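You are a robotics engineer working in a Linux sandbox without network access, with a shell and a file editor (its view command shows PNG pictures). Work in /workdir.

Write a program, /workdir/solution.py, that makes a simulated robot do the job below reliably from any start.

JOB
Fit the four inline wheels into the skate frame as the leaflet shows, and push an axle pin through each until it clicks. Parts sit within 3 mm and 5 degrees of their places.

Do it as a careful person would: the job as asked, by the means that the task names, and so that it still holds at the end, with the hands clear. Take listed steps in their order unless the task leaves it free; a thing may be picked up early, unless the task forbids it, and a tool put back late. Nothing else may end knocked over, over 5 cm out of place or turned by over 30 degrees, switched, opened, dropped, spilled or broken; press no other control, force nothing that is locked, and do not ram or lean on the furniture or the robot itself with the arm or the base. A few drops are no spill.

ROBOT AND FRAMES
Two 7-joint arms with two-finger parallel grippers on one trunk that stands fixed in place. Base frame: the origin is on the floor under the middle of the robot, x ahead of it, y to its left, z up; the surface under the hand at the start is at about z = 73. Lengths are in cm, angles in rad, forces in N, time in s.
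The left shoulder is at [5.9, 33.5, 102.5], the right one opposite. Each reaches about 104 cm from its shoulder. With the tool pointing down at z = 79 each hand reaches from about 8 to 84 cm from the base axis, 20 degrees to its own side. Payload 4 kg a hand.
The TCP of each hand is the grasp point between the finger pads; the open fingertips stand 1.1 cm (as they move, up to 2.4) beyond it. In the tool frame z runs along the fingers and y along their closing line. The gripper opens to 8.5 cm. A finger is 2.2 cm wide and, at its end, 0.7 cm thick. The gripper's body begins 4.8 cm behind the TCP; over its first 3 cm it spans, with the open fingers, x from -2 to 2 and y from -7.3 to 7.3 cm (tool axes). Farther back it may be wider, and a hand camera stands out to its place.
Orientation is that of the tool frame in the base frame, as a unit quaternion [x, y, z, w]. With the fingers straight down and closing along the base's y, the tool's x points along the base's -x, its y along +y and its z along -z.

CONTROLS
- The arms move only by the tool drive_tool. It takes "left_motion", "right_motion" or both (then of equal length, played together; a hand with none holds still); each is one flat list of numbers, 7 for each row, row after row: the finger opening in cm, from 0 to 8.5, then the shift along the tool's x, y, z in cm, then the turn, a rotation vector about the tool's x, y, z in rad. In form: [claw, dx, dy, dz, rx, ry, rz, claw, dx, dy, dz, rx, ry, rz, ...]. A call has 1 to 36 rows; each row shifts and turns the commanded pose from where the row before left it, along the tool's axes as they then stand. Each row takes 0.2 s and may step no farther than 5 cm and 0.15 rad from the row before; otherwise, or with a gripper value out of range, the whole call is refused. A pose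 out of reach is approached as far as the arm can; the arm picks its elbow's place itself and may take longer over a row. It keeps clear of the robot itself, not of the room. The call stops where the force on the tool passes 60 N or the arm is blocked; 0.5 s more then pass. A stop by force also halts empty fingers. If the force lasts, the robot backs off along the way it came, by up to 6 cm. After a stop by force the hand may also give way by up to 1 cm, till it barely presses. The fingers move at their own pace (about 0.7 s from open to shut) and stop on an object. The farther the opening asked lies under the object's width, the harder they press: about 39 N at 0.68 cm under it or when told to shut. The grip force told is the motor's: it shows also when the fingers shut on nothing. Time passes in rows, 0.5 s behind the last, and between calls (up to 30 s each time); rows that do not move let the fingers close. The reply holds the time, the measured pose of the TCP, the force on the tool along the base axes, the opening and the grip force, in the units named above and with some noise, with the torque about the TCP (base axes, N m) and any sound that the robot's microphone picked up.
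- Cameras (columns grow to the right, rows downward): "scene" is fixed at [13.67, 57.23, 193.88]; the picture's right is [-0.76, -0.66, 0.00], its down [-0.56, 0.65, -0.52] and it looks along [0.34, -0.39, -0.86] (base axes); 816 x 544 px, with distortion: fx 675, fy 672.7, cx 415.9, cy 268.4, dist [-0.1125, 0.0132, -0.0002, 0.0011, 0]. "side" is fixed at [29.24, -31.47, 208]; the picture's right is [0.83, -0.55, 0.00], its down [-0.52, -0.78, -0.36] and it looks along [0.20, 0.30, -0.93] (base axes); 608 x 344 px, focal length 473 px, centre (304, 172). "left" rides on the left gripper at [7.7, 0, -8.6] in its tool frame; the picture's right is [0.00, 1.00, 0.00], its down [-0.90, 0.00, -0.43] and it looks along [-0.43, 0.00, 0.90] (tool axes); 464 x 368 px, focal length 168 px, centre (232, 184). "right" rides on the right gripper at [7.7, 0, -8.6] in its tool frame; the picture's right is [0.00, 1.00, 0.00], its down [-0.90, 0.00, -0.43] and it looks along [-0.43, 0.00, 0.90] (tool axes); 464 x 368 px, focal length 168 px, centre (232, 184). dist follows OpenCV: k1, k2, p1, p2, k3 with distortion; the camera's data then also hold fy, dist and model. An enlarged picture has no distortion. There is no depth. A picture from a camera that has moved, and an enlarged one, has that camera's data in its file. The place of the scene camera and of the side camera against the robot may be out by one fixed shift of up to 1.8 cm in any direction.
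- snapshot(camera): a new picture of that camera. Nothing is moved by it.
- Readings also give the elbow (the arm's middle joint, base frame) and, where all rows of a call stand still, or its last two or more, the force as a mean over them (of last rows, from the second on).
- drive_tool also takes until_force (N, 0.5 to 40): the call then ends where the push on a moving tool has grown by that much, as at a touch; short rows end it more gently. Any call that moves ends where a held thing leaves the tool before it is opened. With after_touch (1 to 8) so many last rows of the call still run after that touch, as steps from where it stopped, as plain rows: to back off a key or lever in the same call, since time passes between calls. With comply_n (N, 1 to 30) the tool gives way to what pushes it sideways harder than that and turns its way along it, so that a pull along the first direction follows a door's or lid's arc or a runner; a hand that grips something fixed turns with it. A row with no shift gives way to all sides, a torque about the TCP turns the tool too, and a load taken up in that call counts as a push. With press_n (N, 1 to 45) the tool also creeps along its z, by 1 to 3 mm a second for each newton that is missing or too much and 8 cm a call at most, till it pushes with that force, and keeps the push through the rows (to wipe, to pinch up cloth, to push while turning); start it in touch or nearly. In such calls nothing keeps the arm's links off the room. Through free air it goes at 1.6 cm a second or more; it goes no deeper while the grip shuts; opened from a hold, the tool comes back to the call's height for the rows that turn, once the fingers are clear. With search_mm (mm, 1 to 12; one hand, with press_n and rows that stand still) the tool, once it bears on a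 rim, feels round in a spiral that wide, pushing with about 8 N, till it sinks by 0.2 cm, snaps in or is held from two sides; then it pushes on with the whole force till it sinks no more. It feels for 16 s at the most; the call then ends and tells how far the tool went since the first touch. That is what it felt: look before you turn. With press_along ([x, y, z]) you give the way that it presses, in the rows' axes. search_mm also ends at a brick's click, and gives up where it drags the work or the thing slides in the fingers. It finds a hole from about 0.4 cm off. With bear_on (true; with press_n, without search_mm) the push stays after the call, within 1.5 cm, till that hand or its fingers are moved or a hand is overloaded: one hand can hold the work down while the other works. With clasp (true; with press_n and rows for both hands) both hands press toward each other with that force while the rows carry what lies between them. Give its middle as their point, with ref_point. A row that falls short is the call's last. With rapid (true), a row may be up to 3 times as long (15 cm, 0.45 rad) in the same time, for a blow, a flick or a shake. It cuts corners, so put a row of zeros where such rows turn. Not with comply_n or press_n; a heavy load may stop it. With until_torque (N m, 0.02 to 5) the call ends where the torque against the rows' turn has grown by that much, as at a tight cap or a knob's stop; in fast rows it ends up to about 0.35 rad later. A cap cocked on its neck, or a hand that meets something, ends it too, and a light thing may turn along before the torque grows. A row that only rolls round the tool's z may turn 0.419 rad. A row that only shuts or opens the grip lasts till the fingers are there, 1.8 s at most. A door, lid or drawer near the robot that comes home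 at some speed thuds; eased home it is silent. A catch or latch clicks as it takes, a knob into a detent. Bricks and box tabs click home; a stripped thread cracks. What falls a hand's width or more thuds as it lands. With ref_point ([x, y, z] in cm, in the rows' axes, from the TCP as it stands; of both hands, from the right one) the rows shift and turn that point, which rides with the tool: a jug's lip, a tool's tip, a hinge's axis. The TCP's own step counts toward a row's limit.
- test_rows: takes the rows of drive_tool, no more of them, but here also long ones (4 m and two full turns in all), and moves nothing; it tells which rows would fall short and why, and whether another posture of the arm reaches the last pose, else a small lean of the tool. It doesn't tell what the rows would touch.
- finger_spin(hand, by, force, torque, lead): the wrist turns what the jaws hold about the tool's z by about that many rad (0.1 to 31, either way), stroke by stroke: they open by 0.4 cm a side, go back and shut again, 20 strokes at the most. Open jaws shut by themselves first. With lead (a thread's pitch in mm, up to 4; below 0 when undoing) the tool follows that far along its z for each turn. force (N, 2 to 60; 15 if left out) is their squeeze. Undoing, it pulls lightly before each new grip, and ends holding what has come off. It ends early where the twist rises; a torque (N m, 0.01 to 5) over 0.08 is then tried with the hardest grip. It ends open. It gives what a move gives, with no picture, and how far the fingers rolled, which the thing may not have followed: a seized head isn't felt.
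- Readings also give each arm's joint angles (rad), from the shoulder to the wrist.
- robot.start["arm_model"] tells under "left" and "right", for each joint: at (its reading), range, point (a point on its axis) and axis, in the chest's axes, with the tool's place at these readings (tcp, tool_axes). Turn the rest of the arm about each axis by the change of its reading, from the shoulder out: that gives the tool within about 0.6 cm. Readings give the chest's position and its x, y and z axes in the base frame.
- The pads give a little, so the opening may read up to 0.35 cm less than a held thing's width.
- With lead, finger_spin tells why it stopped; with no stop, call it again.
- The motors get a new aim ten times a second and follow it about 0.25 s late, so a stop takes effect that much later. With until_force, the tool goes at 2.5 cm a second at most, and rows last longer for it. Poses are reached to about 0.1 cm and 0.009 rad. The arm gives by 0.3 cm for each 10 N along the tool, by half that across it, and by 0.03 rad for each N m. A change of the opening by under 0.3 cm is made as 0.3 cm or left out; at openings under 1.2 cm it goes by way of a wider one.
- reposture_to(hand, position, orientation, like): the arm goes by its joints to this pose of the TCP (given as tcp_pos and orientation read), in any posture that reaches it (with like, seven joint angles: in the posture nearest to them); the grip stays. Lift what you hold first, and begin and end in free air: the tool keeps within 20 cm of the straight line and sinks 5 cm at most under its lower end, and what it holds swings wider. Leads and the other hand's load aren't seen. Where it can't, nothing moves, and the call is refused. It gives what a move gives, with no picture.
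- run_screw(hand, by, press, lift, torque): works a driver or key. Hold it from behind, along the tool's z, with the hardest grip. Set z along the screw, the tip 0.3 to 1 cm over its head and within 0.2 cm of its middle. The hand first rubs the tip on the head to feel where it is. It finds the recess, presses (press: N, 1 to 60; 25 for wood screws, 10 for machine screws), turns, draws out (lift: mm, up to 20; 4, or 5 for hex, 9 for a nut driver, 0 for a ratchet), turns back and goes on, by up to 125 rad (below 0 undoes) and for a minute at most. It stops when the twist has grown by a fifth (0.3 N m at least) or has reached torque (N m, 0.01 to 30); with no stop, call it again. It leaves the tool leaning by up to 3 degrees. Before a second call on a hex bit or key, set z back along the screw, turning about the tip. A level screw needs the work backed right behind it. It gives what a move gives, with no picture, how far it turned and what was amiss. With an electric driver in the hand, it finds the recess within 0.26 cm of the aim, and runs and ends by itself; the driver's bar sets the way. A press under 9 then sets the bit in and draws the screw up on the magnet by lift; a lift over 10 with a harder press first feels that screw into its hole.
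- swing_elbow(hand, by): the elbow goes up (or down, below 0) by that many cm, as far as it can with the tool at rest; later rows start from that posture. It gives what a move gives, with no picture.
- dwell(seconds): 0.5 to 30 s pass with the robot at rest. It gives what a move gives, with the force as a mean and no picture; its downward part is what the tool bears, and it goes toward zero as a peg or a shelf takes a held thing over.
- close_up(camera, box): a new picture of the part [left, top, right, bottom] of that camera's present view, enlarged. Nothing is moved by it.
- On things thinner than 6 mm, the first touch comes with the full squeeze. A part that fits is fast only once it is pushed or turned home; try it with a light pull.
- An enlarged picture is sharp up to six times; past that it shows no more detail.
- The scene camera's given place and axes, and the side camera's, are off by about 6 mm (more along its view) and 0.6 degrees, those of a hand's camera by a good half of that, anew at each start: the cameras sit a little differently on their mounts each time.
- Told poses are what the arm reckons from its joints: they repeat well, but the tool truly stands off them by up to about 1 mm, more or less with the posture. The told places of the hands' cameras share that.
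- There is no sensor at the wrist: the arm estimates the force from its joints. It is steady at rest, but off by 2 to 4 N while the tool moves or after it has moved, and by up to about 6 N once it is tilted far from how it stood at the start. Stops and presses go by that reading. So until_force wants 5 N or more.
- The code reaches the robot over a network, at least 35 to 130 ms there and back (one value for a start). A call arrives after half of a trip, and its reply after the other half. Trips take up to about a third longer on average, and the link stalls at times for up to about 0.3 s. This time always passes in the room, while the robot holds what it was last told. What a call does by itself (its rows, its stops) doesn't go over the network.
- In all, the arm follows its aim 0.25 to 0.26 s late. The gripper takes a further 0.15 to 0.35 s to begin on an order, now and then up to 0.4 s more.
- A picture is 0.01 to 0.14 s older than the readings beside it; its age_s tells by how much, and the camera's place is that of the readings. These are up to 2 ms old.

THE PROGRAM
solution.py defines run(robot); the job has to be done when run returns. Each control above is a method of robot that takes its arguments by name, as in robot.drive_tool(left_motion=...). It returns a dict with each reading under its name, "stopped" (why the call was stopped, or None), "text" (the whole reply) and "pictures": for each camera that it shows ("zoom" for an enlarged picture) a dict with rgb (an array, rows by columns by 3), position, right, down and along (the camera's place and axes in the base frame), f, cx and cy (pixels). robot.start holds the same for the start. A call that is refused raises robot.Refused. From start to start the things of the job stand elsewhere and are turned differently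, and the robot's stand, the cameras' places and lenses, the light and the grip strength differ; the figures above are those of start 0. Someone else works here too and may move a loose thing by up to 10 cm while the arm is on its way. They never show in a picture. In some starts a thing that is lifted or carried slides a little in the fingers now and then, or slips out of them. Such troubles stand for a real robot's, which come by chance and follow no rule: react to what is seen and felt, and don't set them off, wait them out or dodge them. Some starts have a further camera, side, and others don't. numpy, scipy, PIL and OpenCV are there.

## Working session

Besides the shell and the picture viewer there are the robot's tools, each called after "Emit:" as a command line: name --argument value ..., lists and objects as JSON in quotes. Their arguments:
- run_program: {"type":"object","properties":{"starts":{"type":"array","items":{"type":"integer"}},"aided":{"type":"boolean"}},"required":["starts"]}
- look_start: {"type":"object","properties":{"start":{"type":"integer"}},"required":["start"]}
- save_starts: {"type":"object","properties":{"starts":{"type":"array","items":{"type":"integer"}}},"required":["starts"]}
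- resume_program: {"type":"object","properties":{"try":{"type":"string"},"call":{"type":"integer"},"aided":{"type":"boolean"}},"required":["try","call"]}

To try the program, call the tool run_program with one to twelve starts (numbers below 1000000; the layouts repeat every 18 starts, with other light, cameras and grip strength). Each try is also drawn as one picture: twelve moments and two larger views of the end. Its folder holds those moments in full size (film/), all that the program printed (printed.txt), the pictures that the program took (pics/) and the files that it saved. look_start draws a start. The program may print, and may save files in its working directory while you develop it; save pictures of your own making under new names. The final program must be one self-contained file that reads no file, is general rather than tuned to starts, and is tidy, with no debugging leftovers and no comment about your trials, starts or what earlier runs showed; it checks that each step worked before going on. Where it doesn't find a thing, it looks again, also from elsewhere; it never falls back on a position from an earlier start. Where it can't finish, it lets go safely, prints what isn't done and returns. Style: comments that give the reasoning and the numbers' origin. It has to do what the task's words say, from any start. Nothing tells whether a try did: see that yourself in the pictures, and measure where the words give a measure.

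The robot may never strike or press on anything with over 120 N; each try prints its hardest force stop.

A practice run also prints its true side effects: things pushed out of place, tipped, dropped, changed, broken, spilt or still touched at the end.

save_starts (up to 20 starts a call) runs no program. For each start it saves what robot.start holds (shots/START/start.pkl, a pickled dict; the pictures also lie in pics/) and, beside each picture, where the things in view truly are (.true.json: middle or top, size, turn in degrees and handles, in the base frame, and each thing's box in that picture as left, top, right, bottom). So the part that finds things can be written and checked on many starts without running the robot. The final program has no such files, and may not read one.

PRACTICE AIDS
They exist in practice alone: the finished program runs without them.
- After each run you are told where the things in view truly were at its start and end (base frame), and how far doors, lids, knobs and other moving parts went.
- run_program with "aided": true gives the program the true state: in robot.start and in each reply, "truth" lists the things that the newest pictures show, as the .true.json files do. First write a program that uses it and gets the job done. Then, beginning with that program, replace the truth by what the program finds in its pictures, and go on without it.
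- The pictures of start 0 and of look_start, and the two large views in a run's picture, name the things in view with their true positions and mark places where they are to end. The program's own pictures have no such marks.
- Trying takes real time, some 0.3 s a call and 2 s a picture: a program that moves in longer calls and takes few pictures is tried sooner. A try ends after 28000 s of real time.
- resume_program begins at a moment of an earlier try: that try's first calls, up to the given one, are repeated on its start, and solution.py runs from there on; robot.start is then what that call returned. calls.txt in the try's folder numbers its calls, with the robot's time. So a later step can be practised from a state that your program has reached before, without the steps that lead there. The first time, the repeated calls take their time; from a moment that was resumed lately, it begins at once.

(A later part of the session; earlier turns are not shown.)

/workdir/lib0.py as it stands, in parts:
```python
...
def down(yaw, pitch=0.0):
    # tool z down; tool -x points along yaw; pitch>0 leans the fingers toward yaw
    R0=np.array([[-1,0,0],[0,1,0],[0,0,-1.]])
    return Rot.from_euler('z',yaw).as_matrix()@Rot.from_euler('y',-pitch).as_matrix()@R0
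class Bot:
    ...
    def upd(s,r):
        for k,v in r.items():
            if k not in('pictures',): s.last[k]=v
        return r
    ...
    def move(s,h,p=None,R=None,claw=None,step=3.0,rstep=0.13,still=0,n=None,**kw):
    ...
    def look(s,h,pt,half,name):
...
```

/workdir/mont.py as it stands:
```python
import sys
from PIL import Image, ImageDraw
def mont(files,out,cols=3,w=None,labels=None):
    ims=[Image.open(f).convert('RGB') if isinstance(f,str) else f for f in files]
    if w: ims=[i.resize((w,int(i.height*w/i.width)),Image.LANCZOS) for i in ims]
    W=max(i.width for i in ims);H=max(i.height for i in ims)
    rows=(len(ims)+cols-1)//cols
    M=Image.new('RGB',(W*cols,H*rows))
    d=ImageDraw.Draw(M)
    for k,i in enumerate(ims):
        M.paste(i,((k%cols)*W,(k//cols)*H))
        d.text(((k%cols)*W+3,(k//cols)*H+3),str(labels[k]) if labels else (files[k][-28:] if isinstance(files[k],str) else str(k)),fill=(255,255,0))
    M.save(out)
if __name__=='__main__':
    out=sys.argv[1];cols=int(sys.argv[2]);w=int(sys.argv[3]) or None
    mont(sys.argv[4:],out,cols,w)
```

```bash
cd /workdir; grep -v '^[wp][0-9]' runs/004_start9/printed.txt | grep -v '^chest' | sed -e "s/\['stopped.*//" -e "s/('[a-z]* inline wheel', [^)]*), //g" | python3 -c "
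import sys,re
for l in sys.stdin:
    if l.startswith('[\'t:'):
        x=[s for s in eval(l) if not s.startswith(('right_','t:'))]
        if x: print('   EXTRA',x)
    else: print(l.rstrip()[:200])
"; cd runs/004_start9; python3 ../../mont.py ../../v/a.png 4 464 w0a.png w0b.png w0c.png w3c.png p0a.png p0b.png p0c.png p0d.png p0e.png p0f.png p0g.png p1g.png
```

```text
right t 2.1 to [ 45. -35. 100.] err [-0.08 -0.03  0.04] rot [ 0.    -0.002  0.002] F [0.7, -0.7, 1.1] open 8.51 0.1 stop None []
left t 5.1 to [60.5 42.3 89.4] err [0.01 0.01 0.07] rot [ 0.0015  0.0013 -0.0038] F [2.4, 3.4, -0.2] open 5.04 0.1 stop None []
left t 6.7 to [60.5 42.3 81.1] err [ 0.02 -0.01 -0.  ] rot [-0.0013  0.0015  0.0018] F [0.3, 1.0, -0.8] open 5.04 0.0 stop None []
left t 8.1 to [60.52 42.29 81.1 ] err [-0.04  0.03  0.  ] rot [0.0015 0.0013 0.0015] F [0.0, 1.1, -0.7] open 2.39 31.0 stop None []
left t 9.8 to [60.5 42.3 91.4] err [0.06 0.09 0.1 ] rot [-0.0002 -0.0028  0.0033] F [1.7, 1.4, -0.7] open 2.39 30.7 stop None []
left t 13.6 to [60.83 -1.71 91.62] err [-0.26 -0.02 -0.04] rot [-0.0044 -0.0041  0.0002] F [1.1, 1.1, -1.0] open 2.39 30.7 stop None []
left t 15.8 to [60.83 -1.71 85.12] err [-0.    0.08  0.04] rot [ 0.      0.     -0.0026] F [-1.7, 2.8, -1.5] open 2.39 31.1 stop None []
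left t 17.8 to [60.83 -1.71 83.92] err [-0.01 -0.01  0.52] rot [ 0.      0.     -0.0026] F [2.0, 2.6, 0.1] open 2.39 30.8 stop stopped in row 7 (left hand): the force on the tool changed by as much as
stopped in row 7 (left hand): the force on the tool changed by as much as was asked; the commanded pose now lies on the row's line, as far along as the tool got
left t 19.0 to [60.82 -1.72 84.44] err [-0.01  0.    0.01] rot [0. 0. 0.] F [2.5, 2.1, 0.3] open 4.05 0.1 stop None []
left t 20.3 to [60.83 -1.71 92.62] err [ 0.02 -0.05  0.  ] rot [ 0.      0.     -0.0026] F [-0.6, 3.1, -1.1] open 4.05 0.0 stop None []
left t 23.6 to [49.8 33.1 89.4] err [-0.09 -0.07  0.1 ] rot [0.0015 0.0013 0.0062] F [2.3, 1.7, 0.1] open 5.04 0.0 stop None []
left t 25.2 to [49.8 33.1 81.1] err [-0.01 -0.05 -0.08] rot [ 0.0003  0.0056 -0.0051] F [2.2, 2.3, -0.4] open 5.04 0.0 stop None []
left t 27.1 to [49.79 33.05 81.02] err [0.   0.03 0.04] rot [ 0.0013 -0.0015 -0.    ] F [1.7, 3.6, -0.1] open 2.39 31.2 stop None []
left t 28.9 to [49.8 33.1 91.4] err [0.02 0.09 0.01] rot [ 0.0015  0.0013 -0.001 ] F [0.2, 3.4, 0.8] open 2.39 30.6 stop None []
left t 30.8 to [62.23 21.05 91.62] err [0.07 0.03 0.05] rot [0.     0.     0.0002] F [1.2, 1.7, 0.7] open 2.39 30.9 stop None []
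left t 33.0 to [62.23 21.05 85.12] err [-0.05 -0.05 -0.03] rot [-0.0028  0.0001  0.0002] F [1.3, 2.7, -1.2] open 2.39 30.8 stop None []
left t 34.6 to [62.23 21.05 83.92] err [-0.01 -0.1   0.68] rot [-0.0015 -0.0014  0.0002] F [-0.3, 2.1, 0.6] open 2.39 30.3 stop stopped in row 5 (left hand): the force on the tool changed by as much a
stopped in row 5 (left hand): the force on the tool changed by as much as was asked; the commanded pose now lies on the row's line, as far along as the tool got
left t 35.8 to [62.22 20.95 84.6 ] err [0.05 0.05 0.01] rot [-0.0014  0.0015 -0.    ] F [1.0, 2.9, 0.1] open 4.05 0.0 stop None []
left t 37.1 to [62.23 21.05 92.62] err [-0.08 -0.02  0.02] rot [-0.0015 -0.0014  0.0002] F [-0.8, 2.5, -2.8] open 4.05 0.0 stop None []
left t 39.5 to [51.  43.4 89.4] err [-0.11  0.02  0.02] rot [-0.0018 -0.007   0.0062] F [1.5, 3.1, 1.6] open 5.04 0.0 stop None []
left t 41.1 to [51.  43.4 81.1] err [ 0.04 -0.01 -0.04] rot [ 0.0073  0.0038 -0.0038] F [0.8, 1.4, 0.4] open 5.04 0.1 stop None []
left t 43.0 to [51.04 43.39 81.06] err [0.   0.01 0.03] rot [ 0.0013 -0.0015 -0.    ] F [1.1, 1.9, 0.2] open 2.39 31.4 stop None []
left t 44.8 to [51.  43.4 91.4] err [0.02 0.09 0.06] rot [-0.0043 -0.0012 -0.0023] F [0.8, 2.4, -0.5] open 2.39 31.1 stop None []
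left t 48.2 to [61.3   5.88 91.62] err [ 0.11 -0.01 -0.1 ] rot [ 0.0028 -0.0001  0.0059] F [0.3, 2.8, -0.4] open 2.39 30.7 stop None []
left t 50.4 to [61.3   5.88 85.12] err [-0.02  0.02  0.03] rot [ 0.0015  0.0014 -0.004 ] F [1.5, 2.0, -0.6] open 2.39 30.3 stop None []
left t 52.5 to [61.3   5.88 83.92] err [-0.02  0.04  0.39] rot [ 0.0015  0.0014 -0.004 ] F [1.4, 2.2, 3.1] open 2.39 30.2 stop stopped in row 7 (left hand): the force on the tool changed by as much as
stopped in row 7 (left hand): the force on the tool changed by as much as was asked; the commanded pose now lies on the row's line, as far along as the tool got
left t 53.6 to [61.28  5.92 84.31] err [-0.05 -0.05  0.  ] rot [0. 0. 0.] F [1.8, 2.0, 1.3] open 4.05 0.0 stop None []
left t 55.0 to [61.3   5.88 92.62] err [-0.01  0.1   0.01] rot [-0.0015 -0.0014  0.0045] F [1.6, 1.5, -0.9] open 4.05 0.0 stop None []
left t 57.4 to [59.3 32.  89.4] err [ 0.02 -0.03 -0.05] rot [-0.0026  0.003  -0.0051] F [0.6, 2.4, 1.2] open 5.04 0.1 stop None []
left t 58.9 to [59.3 32.  81.1] err [ 0.06 -0.02 -0.03] rot [0.0003 0.0056 0.0033] F [-0.1, 2.9, 0.4] open 5.04 0.0 stop None []
left t 60.1 to [59.36 31.98 81.07] err [-0.02  0.   -0.01] rot [0. 0. 0.] F [-0.1, 2.0, 0.4] open 2.39 30.8 stop None []
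left t 61.9 to [59.3 32.  91.4] err [-0.08  0.05  0.04] rot [-0.0003 -0.0056  0.0033] F [2.2, 1.3, -1.4] open 2.39 30.8 stop None []
left t 64.1 to [61.76 13.46 91.62] err [-0.01 -0.   -0.15] rot [ 0.0028 -0.0001 -0.0068] F [-0.2, 3.1, 0.6] open 2.39 30.6 stop None []
left t 66.2 to [61.76 13.46 85.12] err [-0.04 -0.03  0.04] rot [ 0.0014 -0.0015  0.0002] F [1.8, 2.0, 0.6] open 2.39 30.9 stop None []
left t 68.2 to [61.76 13.46 83.92] err [-0.02 -0.01  0.35] rot [ 0.0014 -0.0015  0.0017] F [0.7, 3.3, 5.4] open 2.39 31.3 stop None []
left t 69.8 to [61.74 13.45 84.27] err [0. 0. 0.] rot [0. 0. 0.] F [1.6, 2.2, 0.7] open 4.05 0.1 stop None []
left t 71.2 to [61.76 13.46 92.62] err [ 0.08 -0.01 -0.3 ] rot [-0.007   0.0016  0.0017] F [1.6, 3.5, -0.8] open 4.05 0.0 stop None []
left t 74.1 to [ 45.  35. 100.] err [-0.1  -0.01  0.04] rot [0.    0.    0.002] F [1.2, 2.1, -0.7] open 4.05 0.0 stop None []
right t 77.1 to [ 57.11 -10.54  82.7 ] err [ 0.   -0.   -0.03] rot [ 0.0021  0.0039 -0.0002] F [0.4, -0.1, 0.7] open 3.36 0.0 stop None []
right t 79.0 to [ 57.11 -10.54  76.7 ] err [0.   0.01 0.02] rot [-0.0041 -0.0019 -0.0002] F [1.2, -1.3, 0.7] open 3.36 0.0 stop None []
right t 80.4 to [ 57.11 -10.53  76.72] err [ 0.03 -0.03  0.05] rot [-0.0001 -0.002  -0.002 ] F [1.3, -1.4, 0.8] open 1.6 30.5 stop None []
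right t 82.0 to [ 57.11 -10.54  84.7 ] err [-0.06 -0.01  0.04] rot [ 0.004  -0.0001 -0.0022] F [2.3, -0.9, -0.8] open 1.6 30.7 stop None []
right t 83.5 to [52.5  -1.2  82.02] err [ 0.    0.01 -0.03] rot [-0.0021 -0.0019  0.0071] F [1.8, -1.3, -0.4] open 1.6 31.1 stop None []
right t 84.9 to [54.2  -1.3  82.02] err [ 0.03 -0.03  0.02] rot [ 0.0001  0.002  -0.0029] F [0.2, -0.5, -0.1] open 1.6 30.8 stop None []
right t 86.9 to [55.34 -1.37 82.02] err [-0.46  0.13  0.06] rot [0.0002 0.006  0.0011] F [-8.1, 0.0, 3.7] open 1.6 30.5 stop None []
[('skate frame', [61.5, 9.7, 77.4], 87.0, 0), ('axle pin', [57.2, -1.4, 80.6], -93.0, 90), ('skate leaflet', [91.9, 8.0, 86.3], -104.0, 0)]
right t 88.9 to [56.14 -1.42 82.02] err [0.28 0.12 0.03] rot [ 0.0019 -0.0041  0.0011] F [-2.7, 2.4, 1.7] open 1.6 31.6 stop None []
[('skate frame', [61.5, 9.7, 77.4], 87.0, 0), ('axle pin', [58.7, -1.4, 80.6], -93.0, 92), ('skate leaflet', [91.9, 8.0, 86.3], -104.0, 0)]
right t 90.2 to [56.94 -1.47 82.02] err [-0.01  0.15  0.02] rot [ 0.0039 -0.0021  0.0031] F [-3.6, 4.2, 1.5] open 1.6 31.0 stop None []
[('skate frame', [61.5, 9.7, 77.4], 87.0, 0), ('axle pin', [59.2, -1.4, 80.6], -93.0, 92), ('skate leaflet', [91.9, 8.0, 86.3], -104.0, 0)]
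right t 91.5 to [57.44 -1.5  82.02] err [-0.11  0.14  0.05] rot [0.0001 0.002  0.0031] F [-3.8, 6.4, 1.8] open 1.6 30.5 stop None []
[('skate frame', [61.5, 9.7, 77.4], 87.0, 0), ('axle pin', [59.6, -1.5, 80.6], -93.0, 92), ('skate leaflet', [91.9, 8.0, 86.3], -104.0, 0)]
right t 92.7 to [57.74 -1.52 82.02] err [-0.24  0.16  0.06] rot [0.0022 0.0059 0.0071] F [-7.4, 7.6, 2.4] open 1.6 30.8 stop None []
[('skate frame', [61.5, 9.7, 77.4], 87.0, 0), ('axle pin', [59.8, -1.5, 80.6], -93.0, 91), ('skate leaflet', [91.9, 8.0, 86.3], -104.0, 0)]
right t 94.0 to [58.04 -1.54 82.02] err [0.   0.11 0.07] rot [ 0.002  -0.0001  0.0011] F [-7.8, 9.0, 3.7] open 1.6 31.2 stop None []
[('skate frame', [61.5, 9.7, 77.4], 87.0, 0), ('axle pin', [60.3, -1.5, 80.6], -93.0, 91), ('skate leaflet', [91.9, 8.0, 86.3], -104.0, 0)]
right t 95.0 to [58.34 -1.56 82.02] err [-0.25  0.11  0.07] rot [ 0.004  -0.0001 -0.003 ] F [-10.2, 9.9, 3.7] open 1.6 30.7 stop None []
[('skate frame', [61.5, 9.7, 77.4], 87.0, 0), ('axle pin', [60.4, -1.5, 80.6], -93.0, 91), ('skate leaflet', [91.9, 8.0, 86.3], -104.0, 0)]
right t 96.9 to [58.09 -1.45 82.09] err [0.03 0.05 0.  ] rot [0.0021 0.0019 0.0021] F [0.1, -0.6, -0.1] open 3.44 0.1 stop None []
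right t 98.1 to [56.14 -1.42 90.02] err [ 0.69 -0.86 -0.36] rot [-0.0123 -0.0096 -0.015 ] F [1.0, -0.3, 0.0] open 3.44 0.0 stop None []
right t 99.8 to [ 56.81 -15.34  82.7 ] err [-0.07 -0.03  0.03] rot [0.0001 0.004  0.0018] F [0.8, 1.1, 0.5] open 3.44 0.1 stop None []
right t 102.1 to [ 56.81 -15.34  76.7 ] err [ 0.06  0.03 -0.01] rot [-0.006   0.0002 -0.0002] F [0.8, -1.0, 1.1] open 3.44 0.0 stop None []
right t 103.7 to [ 56.87 -15.31  76.69] err [ 0.01 -0.02 -0.01] rot [-0.0021 -0.0039  0.002 ] F [1.3, -0.6, 1.4] open 1.56 31.1 stop None []
right t 105.5 to [ 56.81 -15.34  84.7 ] err [-0.03 -0.04  0.05] rot [ 0.0021  0.0039 -0.0042] F [0.8, -0.3, -1.0] open 1.56 31.3 stop None []
right t 108.0 to [52.96  6.39 82.02] err [-0.03  0.01 -0.04] rot [ 0.0058 -0.0062 -0.0009] F [1.6, -0.4, -0.4] open 1.6 31.0 stop None []
right t 109.4 to [54.66  6.28 82.02] err [ 0.06  0.04 -0.02] rot [0.0001 0.002  0.0011] F [-0.7, -1.0, -1.6] open 1.6 30.1 stop None []
right t 111.4 to [55.81  6.21 82.02] err [-0.3   0.04 -0.14] rot [0.0002 0.008  0.0031] F [-3.7, 0.7, -1.1] open 1.6 30.9 stop None []
[('skate frame', [61.5, 9.7, 77.4], 87.0, 0), ('axle pin', [60.3, -1.5, 80.6], -94.0, 90), ('axle pin', [57.7, 6.1, 80.6], -94.0, 94), ('skate leaflet', [91.9, 8.0, 86.3], -104.0, 0)]
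right t 113.2 to [56.61  6.16 82.02] err [ 0.22 -0.01  0.08] rot [-0.0041 -0.0039  0.0011] F [-1.0, 1.9, -1.5] open 1.56 30.5 stop None []
[('skate frame', [61.5, 9.7, 77.4], 87.0, 0), ('axle pin', [60.3, -1.5, 80.6], -94.0, 90), ('axle pin', [59.0, 6.0, 80.7], -93.0, 90), ('skate leaflet', [91.9, 8.0, 86.3], -104.0, 0)]
right t 114.5 to [57.41  6.12 82.02] err [-0.01  0.01  0.07] rot [-0.0022 -0.0059  0.0011] F [-1.3, 3.2, -0.9] open 1.56 30.8 stop None []
[('skate frame', [61.5, 9.7, 77.4], 87.0, 0), ('axle pin', [60.3, -1.5, 80.6], -93.0, 90), ('axle pin', [59.6, 6.0, 80.7], -93.0, 90), ('skate leaflet', [91.9, 8.0, 86.3], -104.0, 0)]
right t 115.8 to [57.9   6.08 82.02] err [0.03 0.02 0.05] rot [ 0.0061  0.0018 -0.007 ] F [-1.5, 2.6, -0.4] open 1.56 30.4 stop None []
[('skate frame', [61.5, 9.7, 77.4], 87.0, 0), ('axle pin', [60.3, -1.5, 80.6], -93.0, 90), ('axle pin', [60.1, 6.0, 80.6], -93.0, 89), ('skate leaflet', [91.9, 8.0, 86.3], -104.0, 0)]
right t 116.8 to [58.2   6.07 82.02] err [0.01 0.   0.03] rot [-0.004   0.0001  0.0031] F [-0.6, 3.8, 0.9] open 1.56 31.2 stop None []
[('skate frame', [61.5, 9.7, 77.4], 87.0, 0), ('axle pin', [60.3, -1.5, 80.6], -93.0, 90), ('axle pin', [60.4, 6.0, 80.6], -93.0, 89), ('skate leaflet', [91.9, 8.0, 86.3], -104.0, 0)]
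right t 117.9 to [58.5   6.05 82.02] err [-0.1   0.01  0.03] rot [-0.0039  0.0021  0.0031] F [-3.3, 1.9, 1.6] open 1.56 30.8 stop None []
[('skate frame', [61.5, 9.7, 77.4], 87.0, 0), ('axle pin', [60.3, -1.5, 80.6], -93.0, 90), ('axle pin', [60.6, 5.9, 80.6], -93.0, 89), ('skate leaflet', [91.9, 8.0, 86.3], -104.0, 0)]
right t 119.2 to [58.8   6.03 82.02] err [-0.22  0.01 -0.01] rot [ 0.004  -0.0001  0.0011] F [-5.7, 2.0, 1.8] open 1.56 31.0 stop None []
[('skate frame', [61.5, 9.7, 77.4], 87.0, 0), ('axle pin', [60.3, -1.5, 80.6], -93.0, 90), ('axle pin', [60.7, 5.9, 80.6], -93.0, 90), ('skate leaflet', [91.9, 8.0, 86.3], -104.0, 0)]
right t 121.1 to [58.58  6.04 82.01] err [0.   0.   0.01] rot [0. 0. 0.] F [-0.6, -0.8, 0.5] open 3.4 0.2 stop None []
right t 122.2 to [56.61  6.16 90.02] err [ 0.29 -0.13 -0.09] rot [ 0.002  -0.0001 -0.009 ] F [2.1, -0.6, -1.2] open 3.4 0.1 stop None []
```

View /workdir/v/a.png

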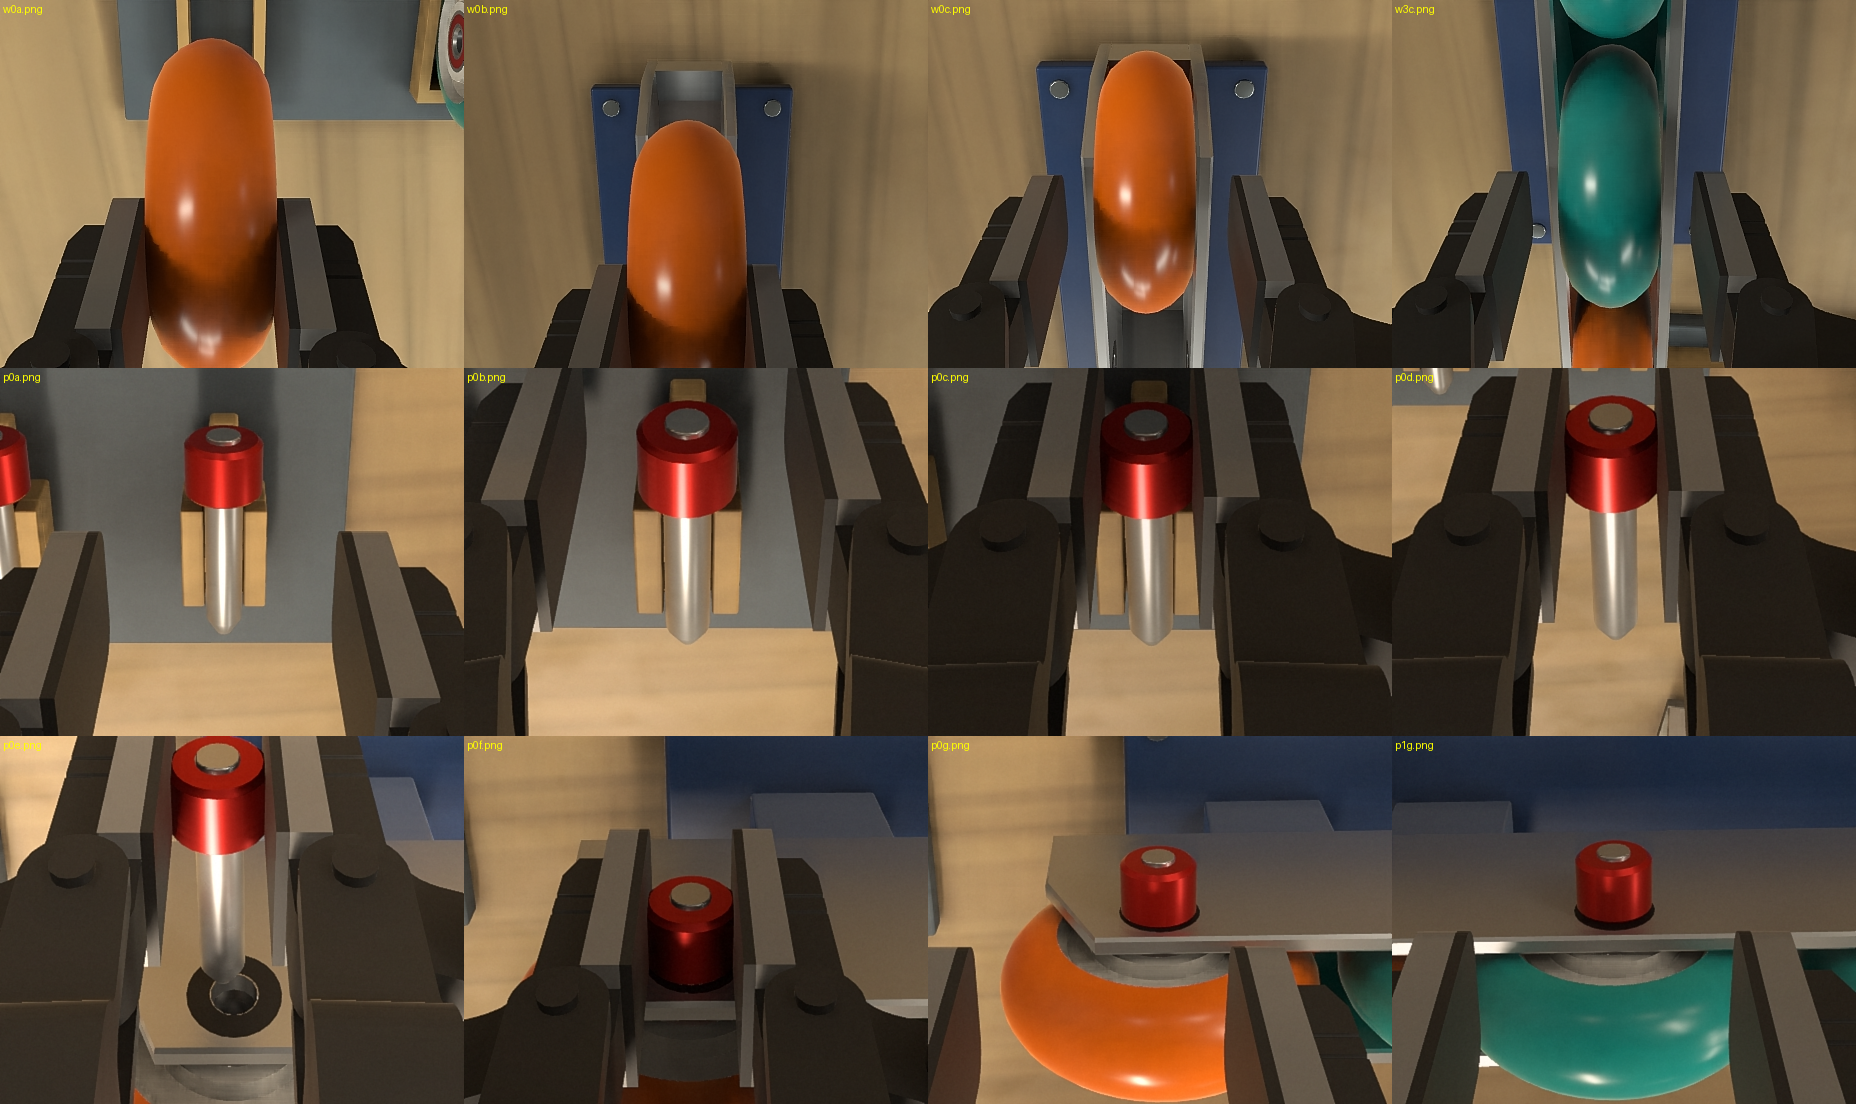

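```bash
cd /workdir; grep -i -n -E 'click|sound|heard|micro' runs/004_start9/printed.txt | cut -c1-400; grep "^\['t:" runs/004_start9/printed.txt | cut -c1-420 | sed -n '5,7p'; tail -45 runs/004_start9/calls.txt | tr '\n' ';'
```

```text
['t: 92.7', 'right_tcp_pos: [57.5, -1.36, 82.08]', 'right_orientation: [0.027, 1.0, 0.001, -0.003]', 'right_contact_force: [-7.4, 7.6, 2.4]', 'right_wrist_torque: [0.15, 0.35, 0.11]', 'right_opening: 1.6', 'right_grasp_force: 30.8', 'right_elbow: [39.5, -23.5, 126.12]'] ['stopped', 'text', 't', 'chest position', 'chest axes', 'truth', 'pictures']
['t: 94.0', 'right_tcp_pos: [58.04, -1.43, 82.09]', 'right_orientation: [0.03, 1.0, 0.001, 0.0]', 'right_contact_force: [-7.8, 9.0, 3.7]', 'right_wrist_torque: [0.14, 0.18, 0.03]', 'right_opening: 1.6', 'right_grasp_force: 31.2', 'right_elbow: [39.61, -23.41, 125.88]'] ['stopped', 'text', 't', 'chest position', 'chest axes', 'truth', 'pictures']
['t: 95.0', 'right_tcp_pos: [58.09, -1.45, 82.09]', 'right_orientation: [0.032, 0.999, 0.002, 0.0]', 'right_contact_force: [-10.2, 9.9, 3.7]', 'right_wrist_torque: [0.17, 0.28, 0.02]', 'right_opening: 1.6', 'right_grasp_force: 30.7', 'right_elbow: [39.61, -23.41, 125.88]'] ['stopped', 'text', 't', 'chest position', 'chest axes', 'truth', 'pictures']
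64 88.9 s drive_tool;65 89.0 s snapshot;66 90.2 s drive_tool;67 90.3 s snapshot;68 91.5 s drive_tool;69 91.5 s snapshot;70 92.7 s drive_tool;71 92.8 s snapshot;72 94.0 s drive_tool;73 94.0 s snapshot;74 95.0 s drive_tool;75 95.1 s snapshot;76 95.2 s close_up;77 96.9 s drive_tool;78 98.1 s drive_tool;79 98.1 s close_up;80 99.8 s drive_tool;81 99.9 s close_up;82 102.1 s drive_tool;83 102.2 s close_up;84 103.7 s drive_tool;85 103.8 s close_up;86 105.5 s drive_tool;87 105.6 s close_up;88 108.0 s drive_tool;89 109.4 s drive_tool;90 109.5 s close_up;91 111.4 s drive_tool;92 111.5 s snapshot;93 113.2 s drive_tool;94 113.3 s snapshot;95 114.5 s drive_tool;96 114.6 s snapshot;97 115.8 s drive_tool;98 115.9 s snapshot;99 116.8 s drive_tool;100 116.9 s snapshot;101 117.9 s drive_tool;102 118.0 s snapshot;103 119.2 s drive_tool;104 119.3 s snapshot;105 119.3 s close_up;106 121.1 s drive_tool;107 122.2 s drive_tool;108 122.3 s close_up;
```

```bash
cd /workdir; cat >> lib0.py <<'E'
def extra(r):
    x=[l for l in r['text'].split('\n') if not l.startswith(('t:','chest','left_','right_','left joints','right joints'))]
    if x: print('   EXTRA',x,[k for k in r if not k.startswith(('left_','right_')) and k not in ('stopped', 'text', 't', 'chest position', 'chest axes', 'truth', 'pictures')])
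def tr(robot):
    rr=robot.snapshot(camera='scene');print('   ',[(t['name'][:8],t['centre'],t['yaw'],t['tilt']) for t in rr['truth'] if 'frame' in t['name'] or (t['centre'][2]>79 and 'pin' in t['name'])])
E
cat lib0.py > solution.py; cat >> solution.py <<'E'
def run(robot):
    b=Bot(robot); b.claw['right']=0
    r=robot.dwell(seconds=.5); b.upd(r)
    c=np.array([61.53,9.67,80.62]);yaw=np.radians(86.5)
    a=np.array([np.cos(yaw),np.sin(yaw),0]);n=np.array([-a[1],a[0],0])
    if n[0]<0: n=-n
    ny=np.arctan2(n[1],n[0])
    h=c+a*7.6*(1-1.5)-1.7*n+[0,0,1.4]
    for i in range(8):
        r=b.upd(robot.drive_tool(right_motion=[0,-.15,0,0,0,0,0, 0,0,0,0,0,0,0]))
        print(r['right_tcp_pos'],r['right_contact_force'],r['right_opening'],r['stopped']);extra(r);tr(robot)
    b.look('right',h-[0,0,1.4]-n*1,4,f'f')
    b.move('right',claw=3.4)
    b.move('right',h-n*4,down(ny))
    b.move('right',claw=0)
    r=b.move('right',h-n*2,down(ny),step=.2,until_force=8);extra(r)
    for i in range(12):
        r=b.upd(robot.drive_tool(right_motion=[0,-.1,0,0,0,0,0, 0,0,0,0,0,0,0]))
        print(r['right_tcp_pos'],r['right_contact_force'],r['right_opening'],r['stopped']);extra(r);tr(robot)
    b.move('right',h-n*4,down(ny))
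E
```

```text
(no output)
```

Emit:
resume_program --try "runs/004_start9" --call 103 --aided true

```text
start 9: the program ran to its end; ended at 149 s after 47 calls; force stops 0; side effects: none; picture: runs/005_start9/film.png
truly, at the start (base frame, cm): skate frame middle [61.5, 9.7, 77.4], turned 87.0 degrees; orange inline wheel middle [60.5, 42.3, 77.4], turned -97.0 degrees; teal inline wheel middle [51.0, 43.4, 77.4], turned -97.0 degrees; teal inline wheel middle [59.3, 32.0, 77.4], turned -97.0 degrees; orange inline wheel middle [49.8, 33.1, 77.4], turned -97.0 degrees; axle pin middle [59.4, -10.7, 75.3], turned -94.0 degrees; axle pin middle [59.1, -15.5, 75.3], turned -94.0 degrees; axle pin middle [58.7, -20.3, 75.3], turned -94.0 degrees; axle pin middle [58.4, -25.0, 75.3], turned -94.0 degrees; axle pin board middle [57.7, -17.8, 74.2], turned -94.0 degrees; skate wheel board middle [55.2, 37.7, 74.1], turned -97.0 degrees
truly, at the end (base frame, cm): skate frame middle [62.1, 9.6, 77.4], turned 89.0 degrees; orange inline wheel middle [62.0, -1.7, 80.6], turned -91.0 degrees; teal inline wheel middle [62.1, 5.8, 80.6], turned -90.0 degrees; teal inline wheel middle [62.2, 13.3, 80.6], turned -91.0 degrees; orange inline wheel middle [62.3, 20.8, 80.6], turned -91.0 degrees; axle pin middle [61.4, -1.7, 80.6], turned -91.0 degrees; axle pin middle [61.6, 5.8, 80.6], turned -92.0 degrees; axle pin middle [58.7, -20.3, 75.3], turned -94.0 degrees; axle pin middle [58.4, -25.1, 75.3], turned -94.0 degrees; axle pin board middle [57.7, -17.8, 74.2], turned -94.0 degrees; skate wheel board middle [55.1, 37.7, 74.1], turned -97.0 degrees; skate leaflet middle [91.9, 8.0, 86.3], turned -104.0 degrees
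.0 23.1 stop None []
right t 135.0 to [57.6   6.1  82.02] err [ 0.02 -0.   -0.01] rot [ 0.0038 -0.0081 -0.0009] F [-0.1, -1.1, 0.3] open 0.0 23.5 stop None []
[57.69, 6.15, 82.08] [1.6, -0.5, -0.6] 0.0 None
    [('skate fr', [62.1, 9.6, 77.4], 89.0, 0), ('axle pin', [61.4, -1.7, 80.6], -91.0, 90), ('axle pin', [61.4, 5.8, 80.6], -92.0, 90)]
[57.84, 6.13, 82.04] [0.4, 0.4, -1.2] 0.0 None
    [('skate fr', [62.1, 9.6, 77.4], 89.0, 0), ('axle pin', [61.4, -1.7, 80.6], -91.0, 90), ('axle pin', [61.4, 5.8, 80.6], -92.0, 90)]
[57.99, 6.12, 82.03] [0.4, 0.4, -0.4] 0.0 None
    [('skate fr', [62.1, 9.6, 77.4], 89.0, 0), ('axle pin', [61.4, -1.7, 80.6], -91.0, 90), ('axle pin', [61.5, 5.8, 80.6], -92.0, 90)]
[57.98, 6.12, 82.03] [0.4, 0.4, -0.1] 0.0 None
    [('skate fr', [62.1, 9.6, 77.4], 89.0, 0), ('axle pin', [61.4, -1.7, 80.6], -91.0, 90), ('axle pin', [61.5, 5.8, 80.6], -92.0, 90)]
[58.06, 6.12, 82.06] [-1.3, -0.5, 0.0] 0.0 None
    [('skate fr', [62.1, 9.6, 77.4], 89.0, 0), ('axle pin', [61.4, -1.7, 80.6], -91.0, 90), ('axle pin', [61.5, 5.8, 80.6], -92.0, 90)]
[58.1, 6.12, 82.06] [-2.0, -0.9, -0.5] 0.0 None
    [('skate fr', [62.1, 9.6, 77.4], 89.0, 0), ('axle pin', [61.4, -1.7, 80.6], -91.0, 90), ('axle pin', [61.6, 5.8, 80.6], -92.0, 90)]
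[58.1, 6.12, 82.05] [-4.9, -2.3, 0.6] 0.0 None
    [('skate fr', [62.1, 9.6, 77.4], 89.0, 0), ('axle pin', [61.4, -1.7, 80.6], -91.0, 90), ('axle pin', [61.6, 5.8, 80.6], -92.0, 90)]
[58.11, 6.12, 82.06] [-4.7, -2.0, 0.5] 0.0 None
    [('skate fr', [62.1, 9.6, 77.4], 89.0, 0), ('axle pin', [61.4, -1.7, 80.6], -91.0, 90), ('axle pin', [61.6, 5.8, 80.6], -92.0, 90)]
[58.11, 6.12, 82.06] [-6.7, -2.6, 1.4] 0.0 None
    [('skate fr', [62.1, 9.6, 77.4], 89.0, 0), ('axle pin', [61.4, -1.7, 80.6], -91.0, 90), ('axle pin', [61.6, 5.8, 80.6], -92.0, 90)]
[58.14, 6.12, 82.07] [-7.4, -2.1, 1.5] 0.0 None
    [('skate fr', [62.1, 9.6, 77.4], 89.0, 0), ('axle pin', [61.4, -1.7, 80.6], -91.0, 90), ('axle pin', [61.6, 5.9, 80.6], -92.0, 90)]
[58.14, 6.13, 82.07] [-9.0, -3.4, 2.2] 0.0 None
    [('skate fr', [62.1, 9.6, 77.4], 89.0, 0), ('axle pin', [61.4, -1.7, 80.6], -91.0, 90), ('axle pin', [61.6, 5.8, 80.6], -92.0, 90)]
[58.15, 6.13, 82.07] [-11.7, -4.4, 2.8] 0.0 None
    [('skate fr', [62.1, 9.6, 77.4], 89.0, 0), ('axle pin', [61.4, -1.7, 80.6], -91.0, 90), ('axle pin', [61.6, 5.8, 80.6], -92.0, 90)]
right t 148.7 to [55.61  6.23 82.02] err [ 0.7  -0.07 -0.04] rot [ 0.0036 -0.0141 -0.003 ] F [0.4, 0.0, 0.0] open 0.0 23.2 stop None []
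```

```bash
cd /workdir; cat $(ls -d runs/*|tail -1)/printed.txt | cut -c1-260
```

```text
[58.58, 6.08, 82.03] [-7.9, 1.3, 2.3] 1.56 None
    [('skate fr', [61.5, 9.7, 77.4], 87.0, 0), ('axle pin', [60.3, -1.5, 80.6], -93.0, 90), ('axle pin', [60.7, 5.9, 80.6], -93.0, 90)]
[58.59, 6.08, 82.03] [-10.2, 0.9, 2.6] 1.56 None
    [('skate fr', [61.5, 9.7, 77.4], 87.0, 0), ('axle pin', [60.3, -1.5, 80.6], -93.0, 90), ('axle pin', [60.8, 5.9, 80.6], -93.0, 90)]
[58.59, 6.08, 82.03] [-12.8, -0.4, 3.7] 1.56 None
    [('skate fr', [61.5, 9.7, 77.4], 87.0, 0), ('axle pin', [60.3, -1.5, 80.6], -93.0, 90), ('axle pin', [60.8, 5.9, 80.6], -93.0, 90)]
[58.62, 6.08, 82.05] [-14.8, -2.1, 5.0] 1.56 None
    [('skate fr', [61.6, 9.7, 77.4], 87.0, 0), ('axle pin', [60.3, -1.5, 80.6], -93.0, 90), ('axle pin', [60.8, 5.9, 80.6], -93.0, 90)]
[59.23, 5.95, 82.02] [-7.5, -0.8, 2.6] 1.6 None
    [('skate fr', [62.1, 9.6, 77.4], 89.0, 0), ('axle pin', [61.4, -1.7, 80.6], -91.0, 90), ('axle pin', [61.4, 5.9, 80.6], -92.0, 90)]
[59.23, 5.95, 82.02] [-11.4, -1.7, 3.4] 1.6 None
    [('skate fr', [62.1, 9.6, 77.4], 89.0, 0), ('axle pin', [61.4, -1.7, 80.6], -91.0, 90), ('axle pin', [61.4, 5.9, 80.6], -92.0, 90)]
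[59.24, 5.96, 82.02] [-13.7, -2.5, 4.0] 1.6 None
    [('skate fr', [62.1, 9.6, 77.4], 89.0, 0), ('axle pin', [61.4, -1.7, 80.6], -91.0, 90), ('axle pin', [61.4, 5.9, 80.6], -92.0, 90)]
[59.29, 5.95, 82.02] [-15.3, -3.0, 4.6] 1.6 None
    [('skate fr', [62.1, 9.6, 77.4], 89.0, 0), ('axle pin', [61.4, -1.7, 80.6], -91.0, 90), ('axle pin', [61.5, 5.8, 80.6], -92.0, 90)]
f 4.16 times; it has an f, cx and cy of its own [np.float64(177.07379125489766), np.float64(168.3490295923466), np.float64(288.5762336661045), np.float64(256.4359590972)] 699.5
right t 130.5 to [59.29  5.95 82.02] err [-0.04 -0.08 -0.03] rot [0.0001 0.002  0.004 ] F [-1.2, -1.9, 0.0] open 3.4 0.0 stop None []
right t 131.7 to [55.61  6.23 82.02] err [ 0.82  0.02 -0.13] rot [ 0.0017 -0.0101 -0.019 ] F [0.6, -1.1, -0.9] open 3.44 0.0 stop None []
right t 133.0 to [56.43  6.25 81.89] err [-0.01  0.    0.01] rot [0.0021 0.0019 0.    ] F [0.6, -1.2, -1.0] open 0.0 23.1 stop None []
right t 135.0 to [57.6   6.1  82.02] err [ 0.02 -0.   -0.01] rot [ 0.0038 -0.0081 -0.0009] F [-0.1, -1.1, 0.3] open 0.0 23.5 stop None []
[57.69, 6.15, 82.08] [1.6, -0.5, -0.6] 0.0 None
    [('skate fr', [62.1, 9.6, 77.4], 89.0, 0), ('axle pin', [61.4, -1.7, 80.6], -91.0, 90), ('axle pin', [61.4, 5.8, 80.6], -92.0, 90)]
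[57.84, 6.13, 82.04] [0.4, 0.4, -1.2] 0.0 None
    [('skate fr', [62.1, 9.6, 77.4], 89.0, 0), ('axle pin', [61.4, -1.7, 80.6], -91.0, 90), ('axle pin', [61.4, 5.8, 80.6], -92.0, 90)]
[57.99, 6.12, 82.03] [0.4, 0.4, -0.4] 0.0 None
    [('skate fr', [62.1, 9.6, 77.4], 89.0, 0), ('axle pin', [61.4, -1.7, 80.6], -91.0, 90), ('axle pin', [61.5, 5.8, 80.6], -92.0, 90)]
[57.98, 6.12, 82.03] [0.4, 0.4, -0.1] 0.0 None
    [('skate fr', [62.1, 9.6, 77.4], 89.0, 0), ('axle pin', [61.4, -1.7, 80.6], -91.0, 90), ('axle pin', [61.5, 5.8, 80.6], -92.0, 90)]
[58.06, 6.12, 82.06] [-1.3, -0.5, 0.0] 0.0 None
    [('skate fr', [62.1, 9.6, 77.4], 89.0, 0), ('axle pin', [61.4, -1.7, 80.6], -91.0, 90), ('axle pin', [61.5, 5.8, 80.6], -92.0, 90)]
[58.1, 6.12, 82.06] [-2.0, -0.9, -0.5] 0.0 None
    [('skate fr', [62.1, 9.6, 77.4], 89.0, 0), ('axle pin', [61.4, -1.7, 80.6], -91.0, 90), ('axle pin', [61.6, 5.8, 80.6], -92.0, 90)]
[58.1, 6.12, 82.05] [-4.9, -2.3, 0.6] 0.0 None
    [('skate fr', [62.1, 9.6, 77.4], 89.0, 0), ('axle pin', [61.4, -1.7, 80.6], -91.0, 90), ('axle pin', [61.6, 5.8, 80.6], -92.0, 90)]
[58.11, 6.12, 82.06] [-4.7, -2.0, 0.5] 0.0 None
    [('skate fr', [62.1, 9.6, 77.4], 89.0, 0), ('axle pin', [61.4, -1.7, 80.6], -91.0, 90), ('axle pin', [61.6, 5.8, 80.6], -92.0, 90)]
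[58.11, 6.12, 82.06] [-6.7, -2.6, 1.4] 0.0 None
    [('skate fr', [62.1, 9.6, 77.4], 89.0, 0), ('axle pin', [61.4, -1.7, 80.6], -91.0, 90), ('axle pin', [61.6, 5.8, 80.6], -92.0, 90)]
[58.14, 6.12, 82.07] [-7.4, -2.1, 1.5] 0.0 None
    [('skate fr', [62.1, 9.6, 77.4], 89.0, 0), ('axle pin', [61.4, -1.7, 80.6], -91.0, 90), ('axle pin', [61.6, 5.9, 80.6], -92.0, 90)]
[58.14, 6.13, 82.07] [-9.0, -3.4, 2.2] 0.0 None
    [('skate fr', [62.1, 9.6, 77.4], 89.0, 0), ('axle pin', [61.4, -1.7, 80.6], -91.0, 90), ('axle pin', [61.6, 5.8, 80.6], -92.0, 90)]
[58.15, 6.13, 82.07] [-11.7, -4.4, 2.8] 0.0 None
    [('skate fr', [62.1, 9.6, 77.4], 89.0, 0), ('axle pin', [61.4, -1.7, 80.6], -91.0, 90), ('axle pin', [61.6, 5.8, 80.6], -92.0, 90)]
right t 148.7 to [55.61  6.23 82.02] err [ 0.7  -0.07 -0.04] rot [ 0.0036 -0.0141 -0.003 ] F [0.4, 0.0, 0.0] open 0.0 23.2 stop None []
```

```bash
cd /workdir; cat lib0.py > solution.py; cat >> solution.py <<'E'
def run(robot):
    b=Bot(robot); b.claw['right']=3.4
    r=robot.dwell(seconds=.5); b.upd(r)
    c=np.array([61.53,9.67,80.62]);yaw=np.radians(86.5)
    a=np.array([np.cos(yaw),np.sin(yaw),0]);n=np.array([-a[1],a[0],0])
    if n[0]<0: n=-n
    ny=np.arctan2(n[1],n[0])
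    for k in (1,0):
        h=c+a*7.6*(k-1.5)
        b.move('right',h+[0,0,10]-n*.8,down(ny-np.pi/2),claw=7)
        b.move('right',h+[0,0,10]-n*.8,down(ny-np.pi/2),claw=7)
        b.move('right',h+[0,0,10]-n*.8-a*7.7,down(ny-np.pi/2),claw=7)
        b.look('right',h,4,f'a{k}')
        b.move('right',h+[0,0,10]-n*.8,down(ny-np.pi/2),claw=7)
        b.move('right',h+[0,0,1.2]-n*.8,down(ny-np.pi/2),step=1)
        b.move('right',h+[0,0,1.2]-n*.8,down(ny-np.pi/2),step=1)
        b.look('right',h,4,f'b{k}')
        for cl in (5.6,5.3,5.0,4.7,4.4,4.0,0):
            r=b.move('right',claw=cl);extra(r);tr(robot)
        b.look('right',h,4,f'c{k}')
        b.move('right',claw=7)
        b.look('right',h,4,f'd{k}')
        b.move('right',h+[0,0,10]-n*.8,down(ny-np.pi/2),claw=7)
        b.move('right',h+[0,0,10]-n*.8-a*7.7,down(ny-np.pi/2),claw=7)
        b.look('right',h,4,f'e{k}')
E
```

```text
(no output)
```

Emit:
resume_program --try "runs/004_start9" --call 108 --aided true

```text
start 9: the program ran to its end; ended at 168 s after 57 calls; force stops 0; side effects: none; picture: runs/006_start9/film.png
truly, at the start (base frame, cm): skate frame middle [61.5, 9.7, 77.4], turned 87.0 degrees; orange inline wheel middle [60.5, 42.3, 77.4], turned -97.0 degrees; teal inline wheel middle [51.0, 43.4, 77.4], turned -97.0 degrees; teal inline wheel middle [59.3, 32.0, 77.4], turned -97.0 degrees; orange inline wheel middle [49.8, 33.1, 77.4], turned -97.0 degrees; axle pin middle [59.4, -10.7, 75.3], turned -94.0 degrees; axle pin middle [59.1, -15.5, 75.3], turned -94.0 degrees; axle pin middle [58.7, -20.3, 75.3], turned -94.0 degrees; axle pin middle [58.4, -25.0, 75.3], turned -94.0 degrees; axle pin board middle [57.7, -17.8, 74.2], turned -94.0 degrees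; skate wheel board middle [55.2, 37.7, 74.1], turned -97.0 degrees
truly, at the end (base frame, cm): skate frame middle [61.5, 9.7, 77.4], turned 87.0 degrees; orange inline wheel middle [60.9, -1.6, 80.6], turned -93.0 degrees; teal inline wheel middle [61.3, 5.9, 80.6], turned -93.0 degrees; teal inline wheel middle [61.8, 13.4, 80.6], turned -93.0 degrees; orange inline wheel middle [62.2, 20.9, 80.6], turned -93.0 degrees; axle pin middle [60.3, -1.5, 80.6], turned -93.0 degrees; axle pin middle [60.7, 6.0, 80.6], turned -93.0 degrees; axle pin middle [58.7, -20.3, 75.3], turned -94.0 degrees; axle pin middle [58.4, -25.1, 75.3], turned -94.0 degrees; axle pin board middle [57.7, -17.8, 74.2], turned -94.0 degrees; skate wheel board middle [55.1, 37.7, 74.1], turned -97.0 degrees; skate leaflet middle [91.9, 8.0, 86.3], turned -104.0 degrees
.61 81.87] err [0.   0.01 0.  ] rot [0. 0. 0.] F [1.2, 0.0, 0.5] open 5.28 0.0 stop None []
    [('skate fr', [61.5, 9.7, 77.4], 87.0, 0), ('axle pin', [60.3, -1.5, 80.6], -93.0, 90), ('axle pin', [60.7, 6.0, 80.6], -93.0, 90)]
right t 158.7 to [60.09 -1.6  81.87] err [0.   0.   0.01] rot [0. 0. 0.] F [1.2, -0.1, 0.6] open 5.0 0.8 stop None []
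    [('skate fr', [61.5, 9.7, 77.4], 87.0, 0), ('axle pin', [60.3, -1.5, 80.6], -93.0, 90), ('axle pin', [60.7, 6.0, 80.6], -93.0, 90)]
right t 160.0 to [60.09 -1.6  81.88] err [ 0.09 -0.02  0.01] rot [-0.0001 -0.0028  0.    ] F [2.9, 0.2, 0.6] open 4.71 0.7 stop None []
    [('skate fr', [61.5, 9.7, 77.4], 87.0, 0), ('axle pin', [60.2, -1.5, 80.6], -93.0, 90), ('axle pin', [60.7, 6.0, 80.6], -93.0, 90)]
right t 161.4 to [60.18 -1.62 81.89] err [0.05 0.   0.01] rot [ 0.004  -0.0072 -0.0042] F [5.4, 1.3, -0.2] open 4.67 17.4 stop None []
    [('skate fr', [61.5, 9.7, 77.4], 87.0, 0), ('axle pin', [60.3, -1.5, 80.6], -93.0, 90), ('axle pin', [60.7, 6.0, 80.6], -93.0, 90)]
right t 162.8 to [60.23 -1.62 81.9 ] err [0.01 0.03 0.01] rot [-0.0056  0.003  -0.    ] F [4.5, 0.1, 1.0] open 4.67 30.2 stop None []
    [('skate fr', [61.5, 9.7, 77.4], 87.0, 0), ('axle pin', [60.3, -1.5, 80.6], -93.0, 90), ('axle pin', [60.7, 6.0, 80.6], -93.0, 90)]
right t 163.6 to [60.24 -1.59 81.91] err [0. 0. 0.] rot [0. 0. 0.] F [4.4, 0.1, 1.0] open 4.67 30.2 stop None []
    [('skate fr', [61.5, 9.7, 77.4], 87.0, 0), ('axle pin', [60.3, -1.5, 80.6], -93.0, 90), ('axle pin', [60.7, 6.0, 80.6], -93.0, 90)]
c0 4.24 times; it has an f, cx and cy of its own [np.float64(185.40125245684868), np.float64(178.61481294349898), np.float64(294.87971448431887), np.float64(265.1027979452004)] 712.2
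right t 165.3 to [60.24 -1.59 81.91] err [-0.21 -0.06 -0.1 ] rot [0.0058 0.0055 0.    ] F [1.7, 0.2, 0.9] open 7.09 0.0 stop None []
d0 4.20 times; it has an f, cx and cy of its own [np.float64(187.87585526460572), np.float64(178.34802949052022), np.float64(298.4591982135421), np.float64(265.70887042017995)] 705.2
right t 166.6 to [60.04 -1.66 90.62] err [-0.04  0.07  0.06] rot [ 0.0043  0.0013 -0.004 ] F [0.7, -0.2, -0.9] open 7.09 0.1 stop None []
right t 167.8 to [59.57 -9.35 90.62] err [ 0.08 -0.    0.1 ] rot [-0.0015 -0.0042  0.0045] F [1.0, 0.5, 0.2] open 7.09 0.0 stop None []
e0 5.82 times; it has an f, cx and cy of its own [np.float64(199.21802847554034), np.float64(72.44270076976937), np.float64(278.85759519978444), np.float64(135.35795848192222)] 978.6
```

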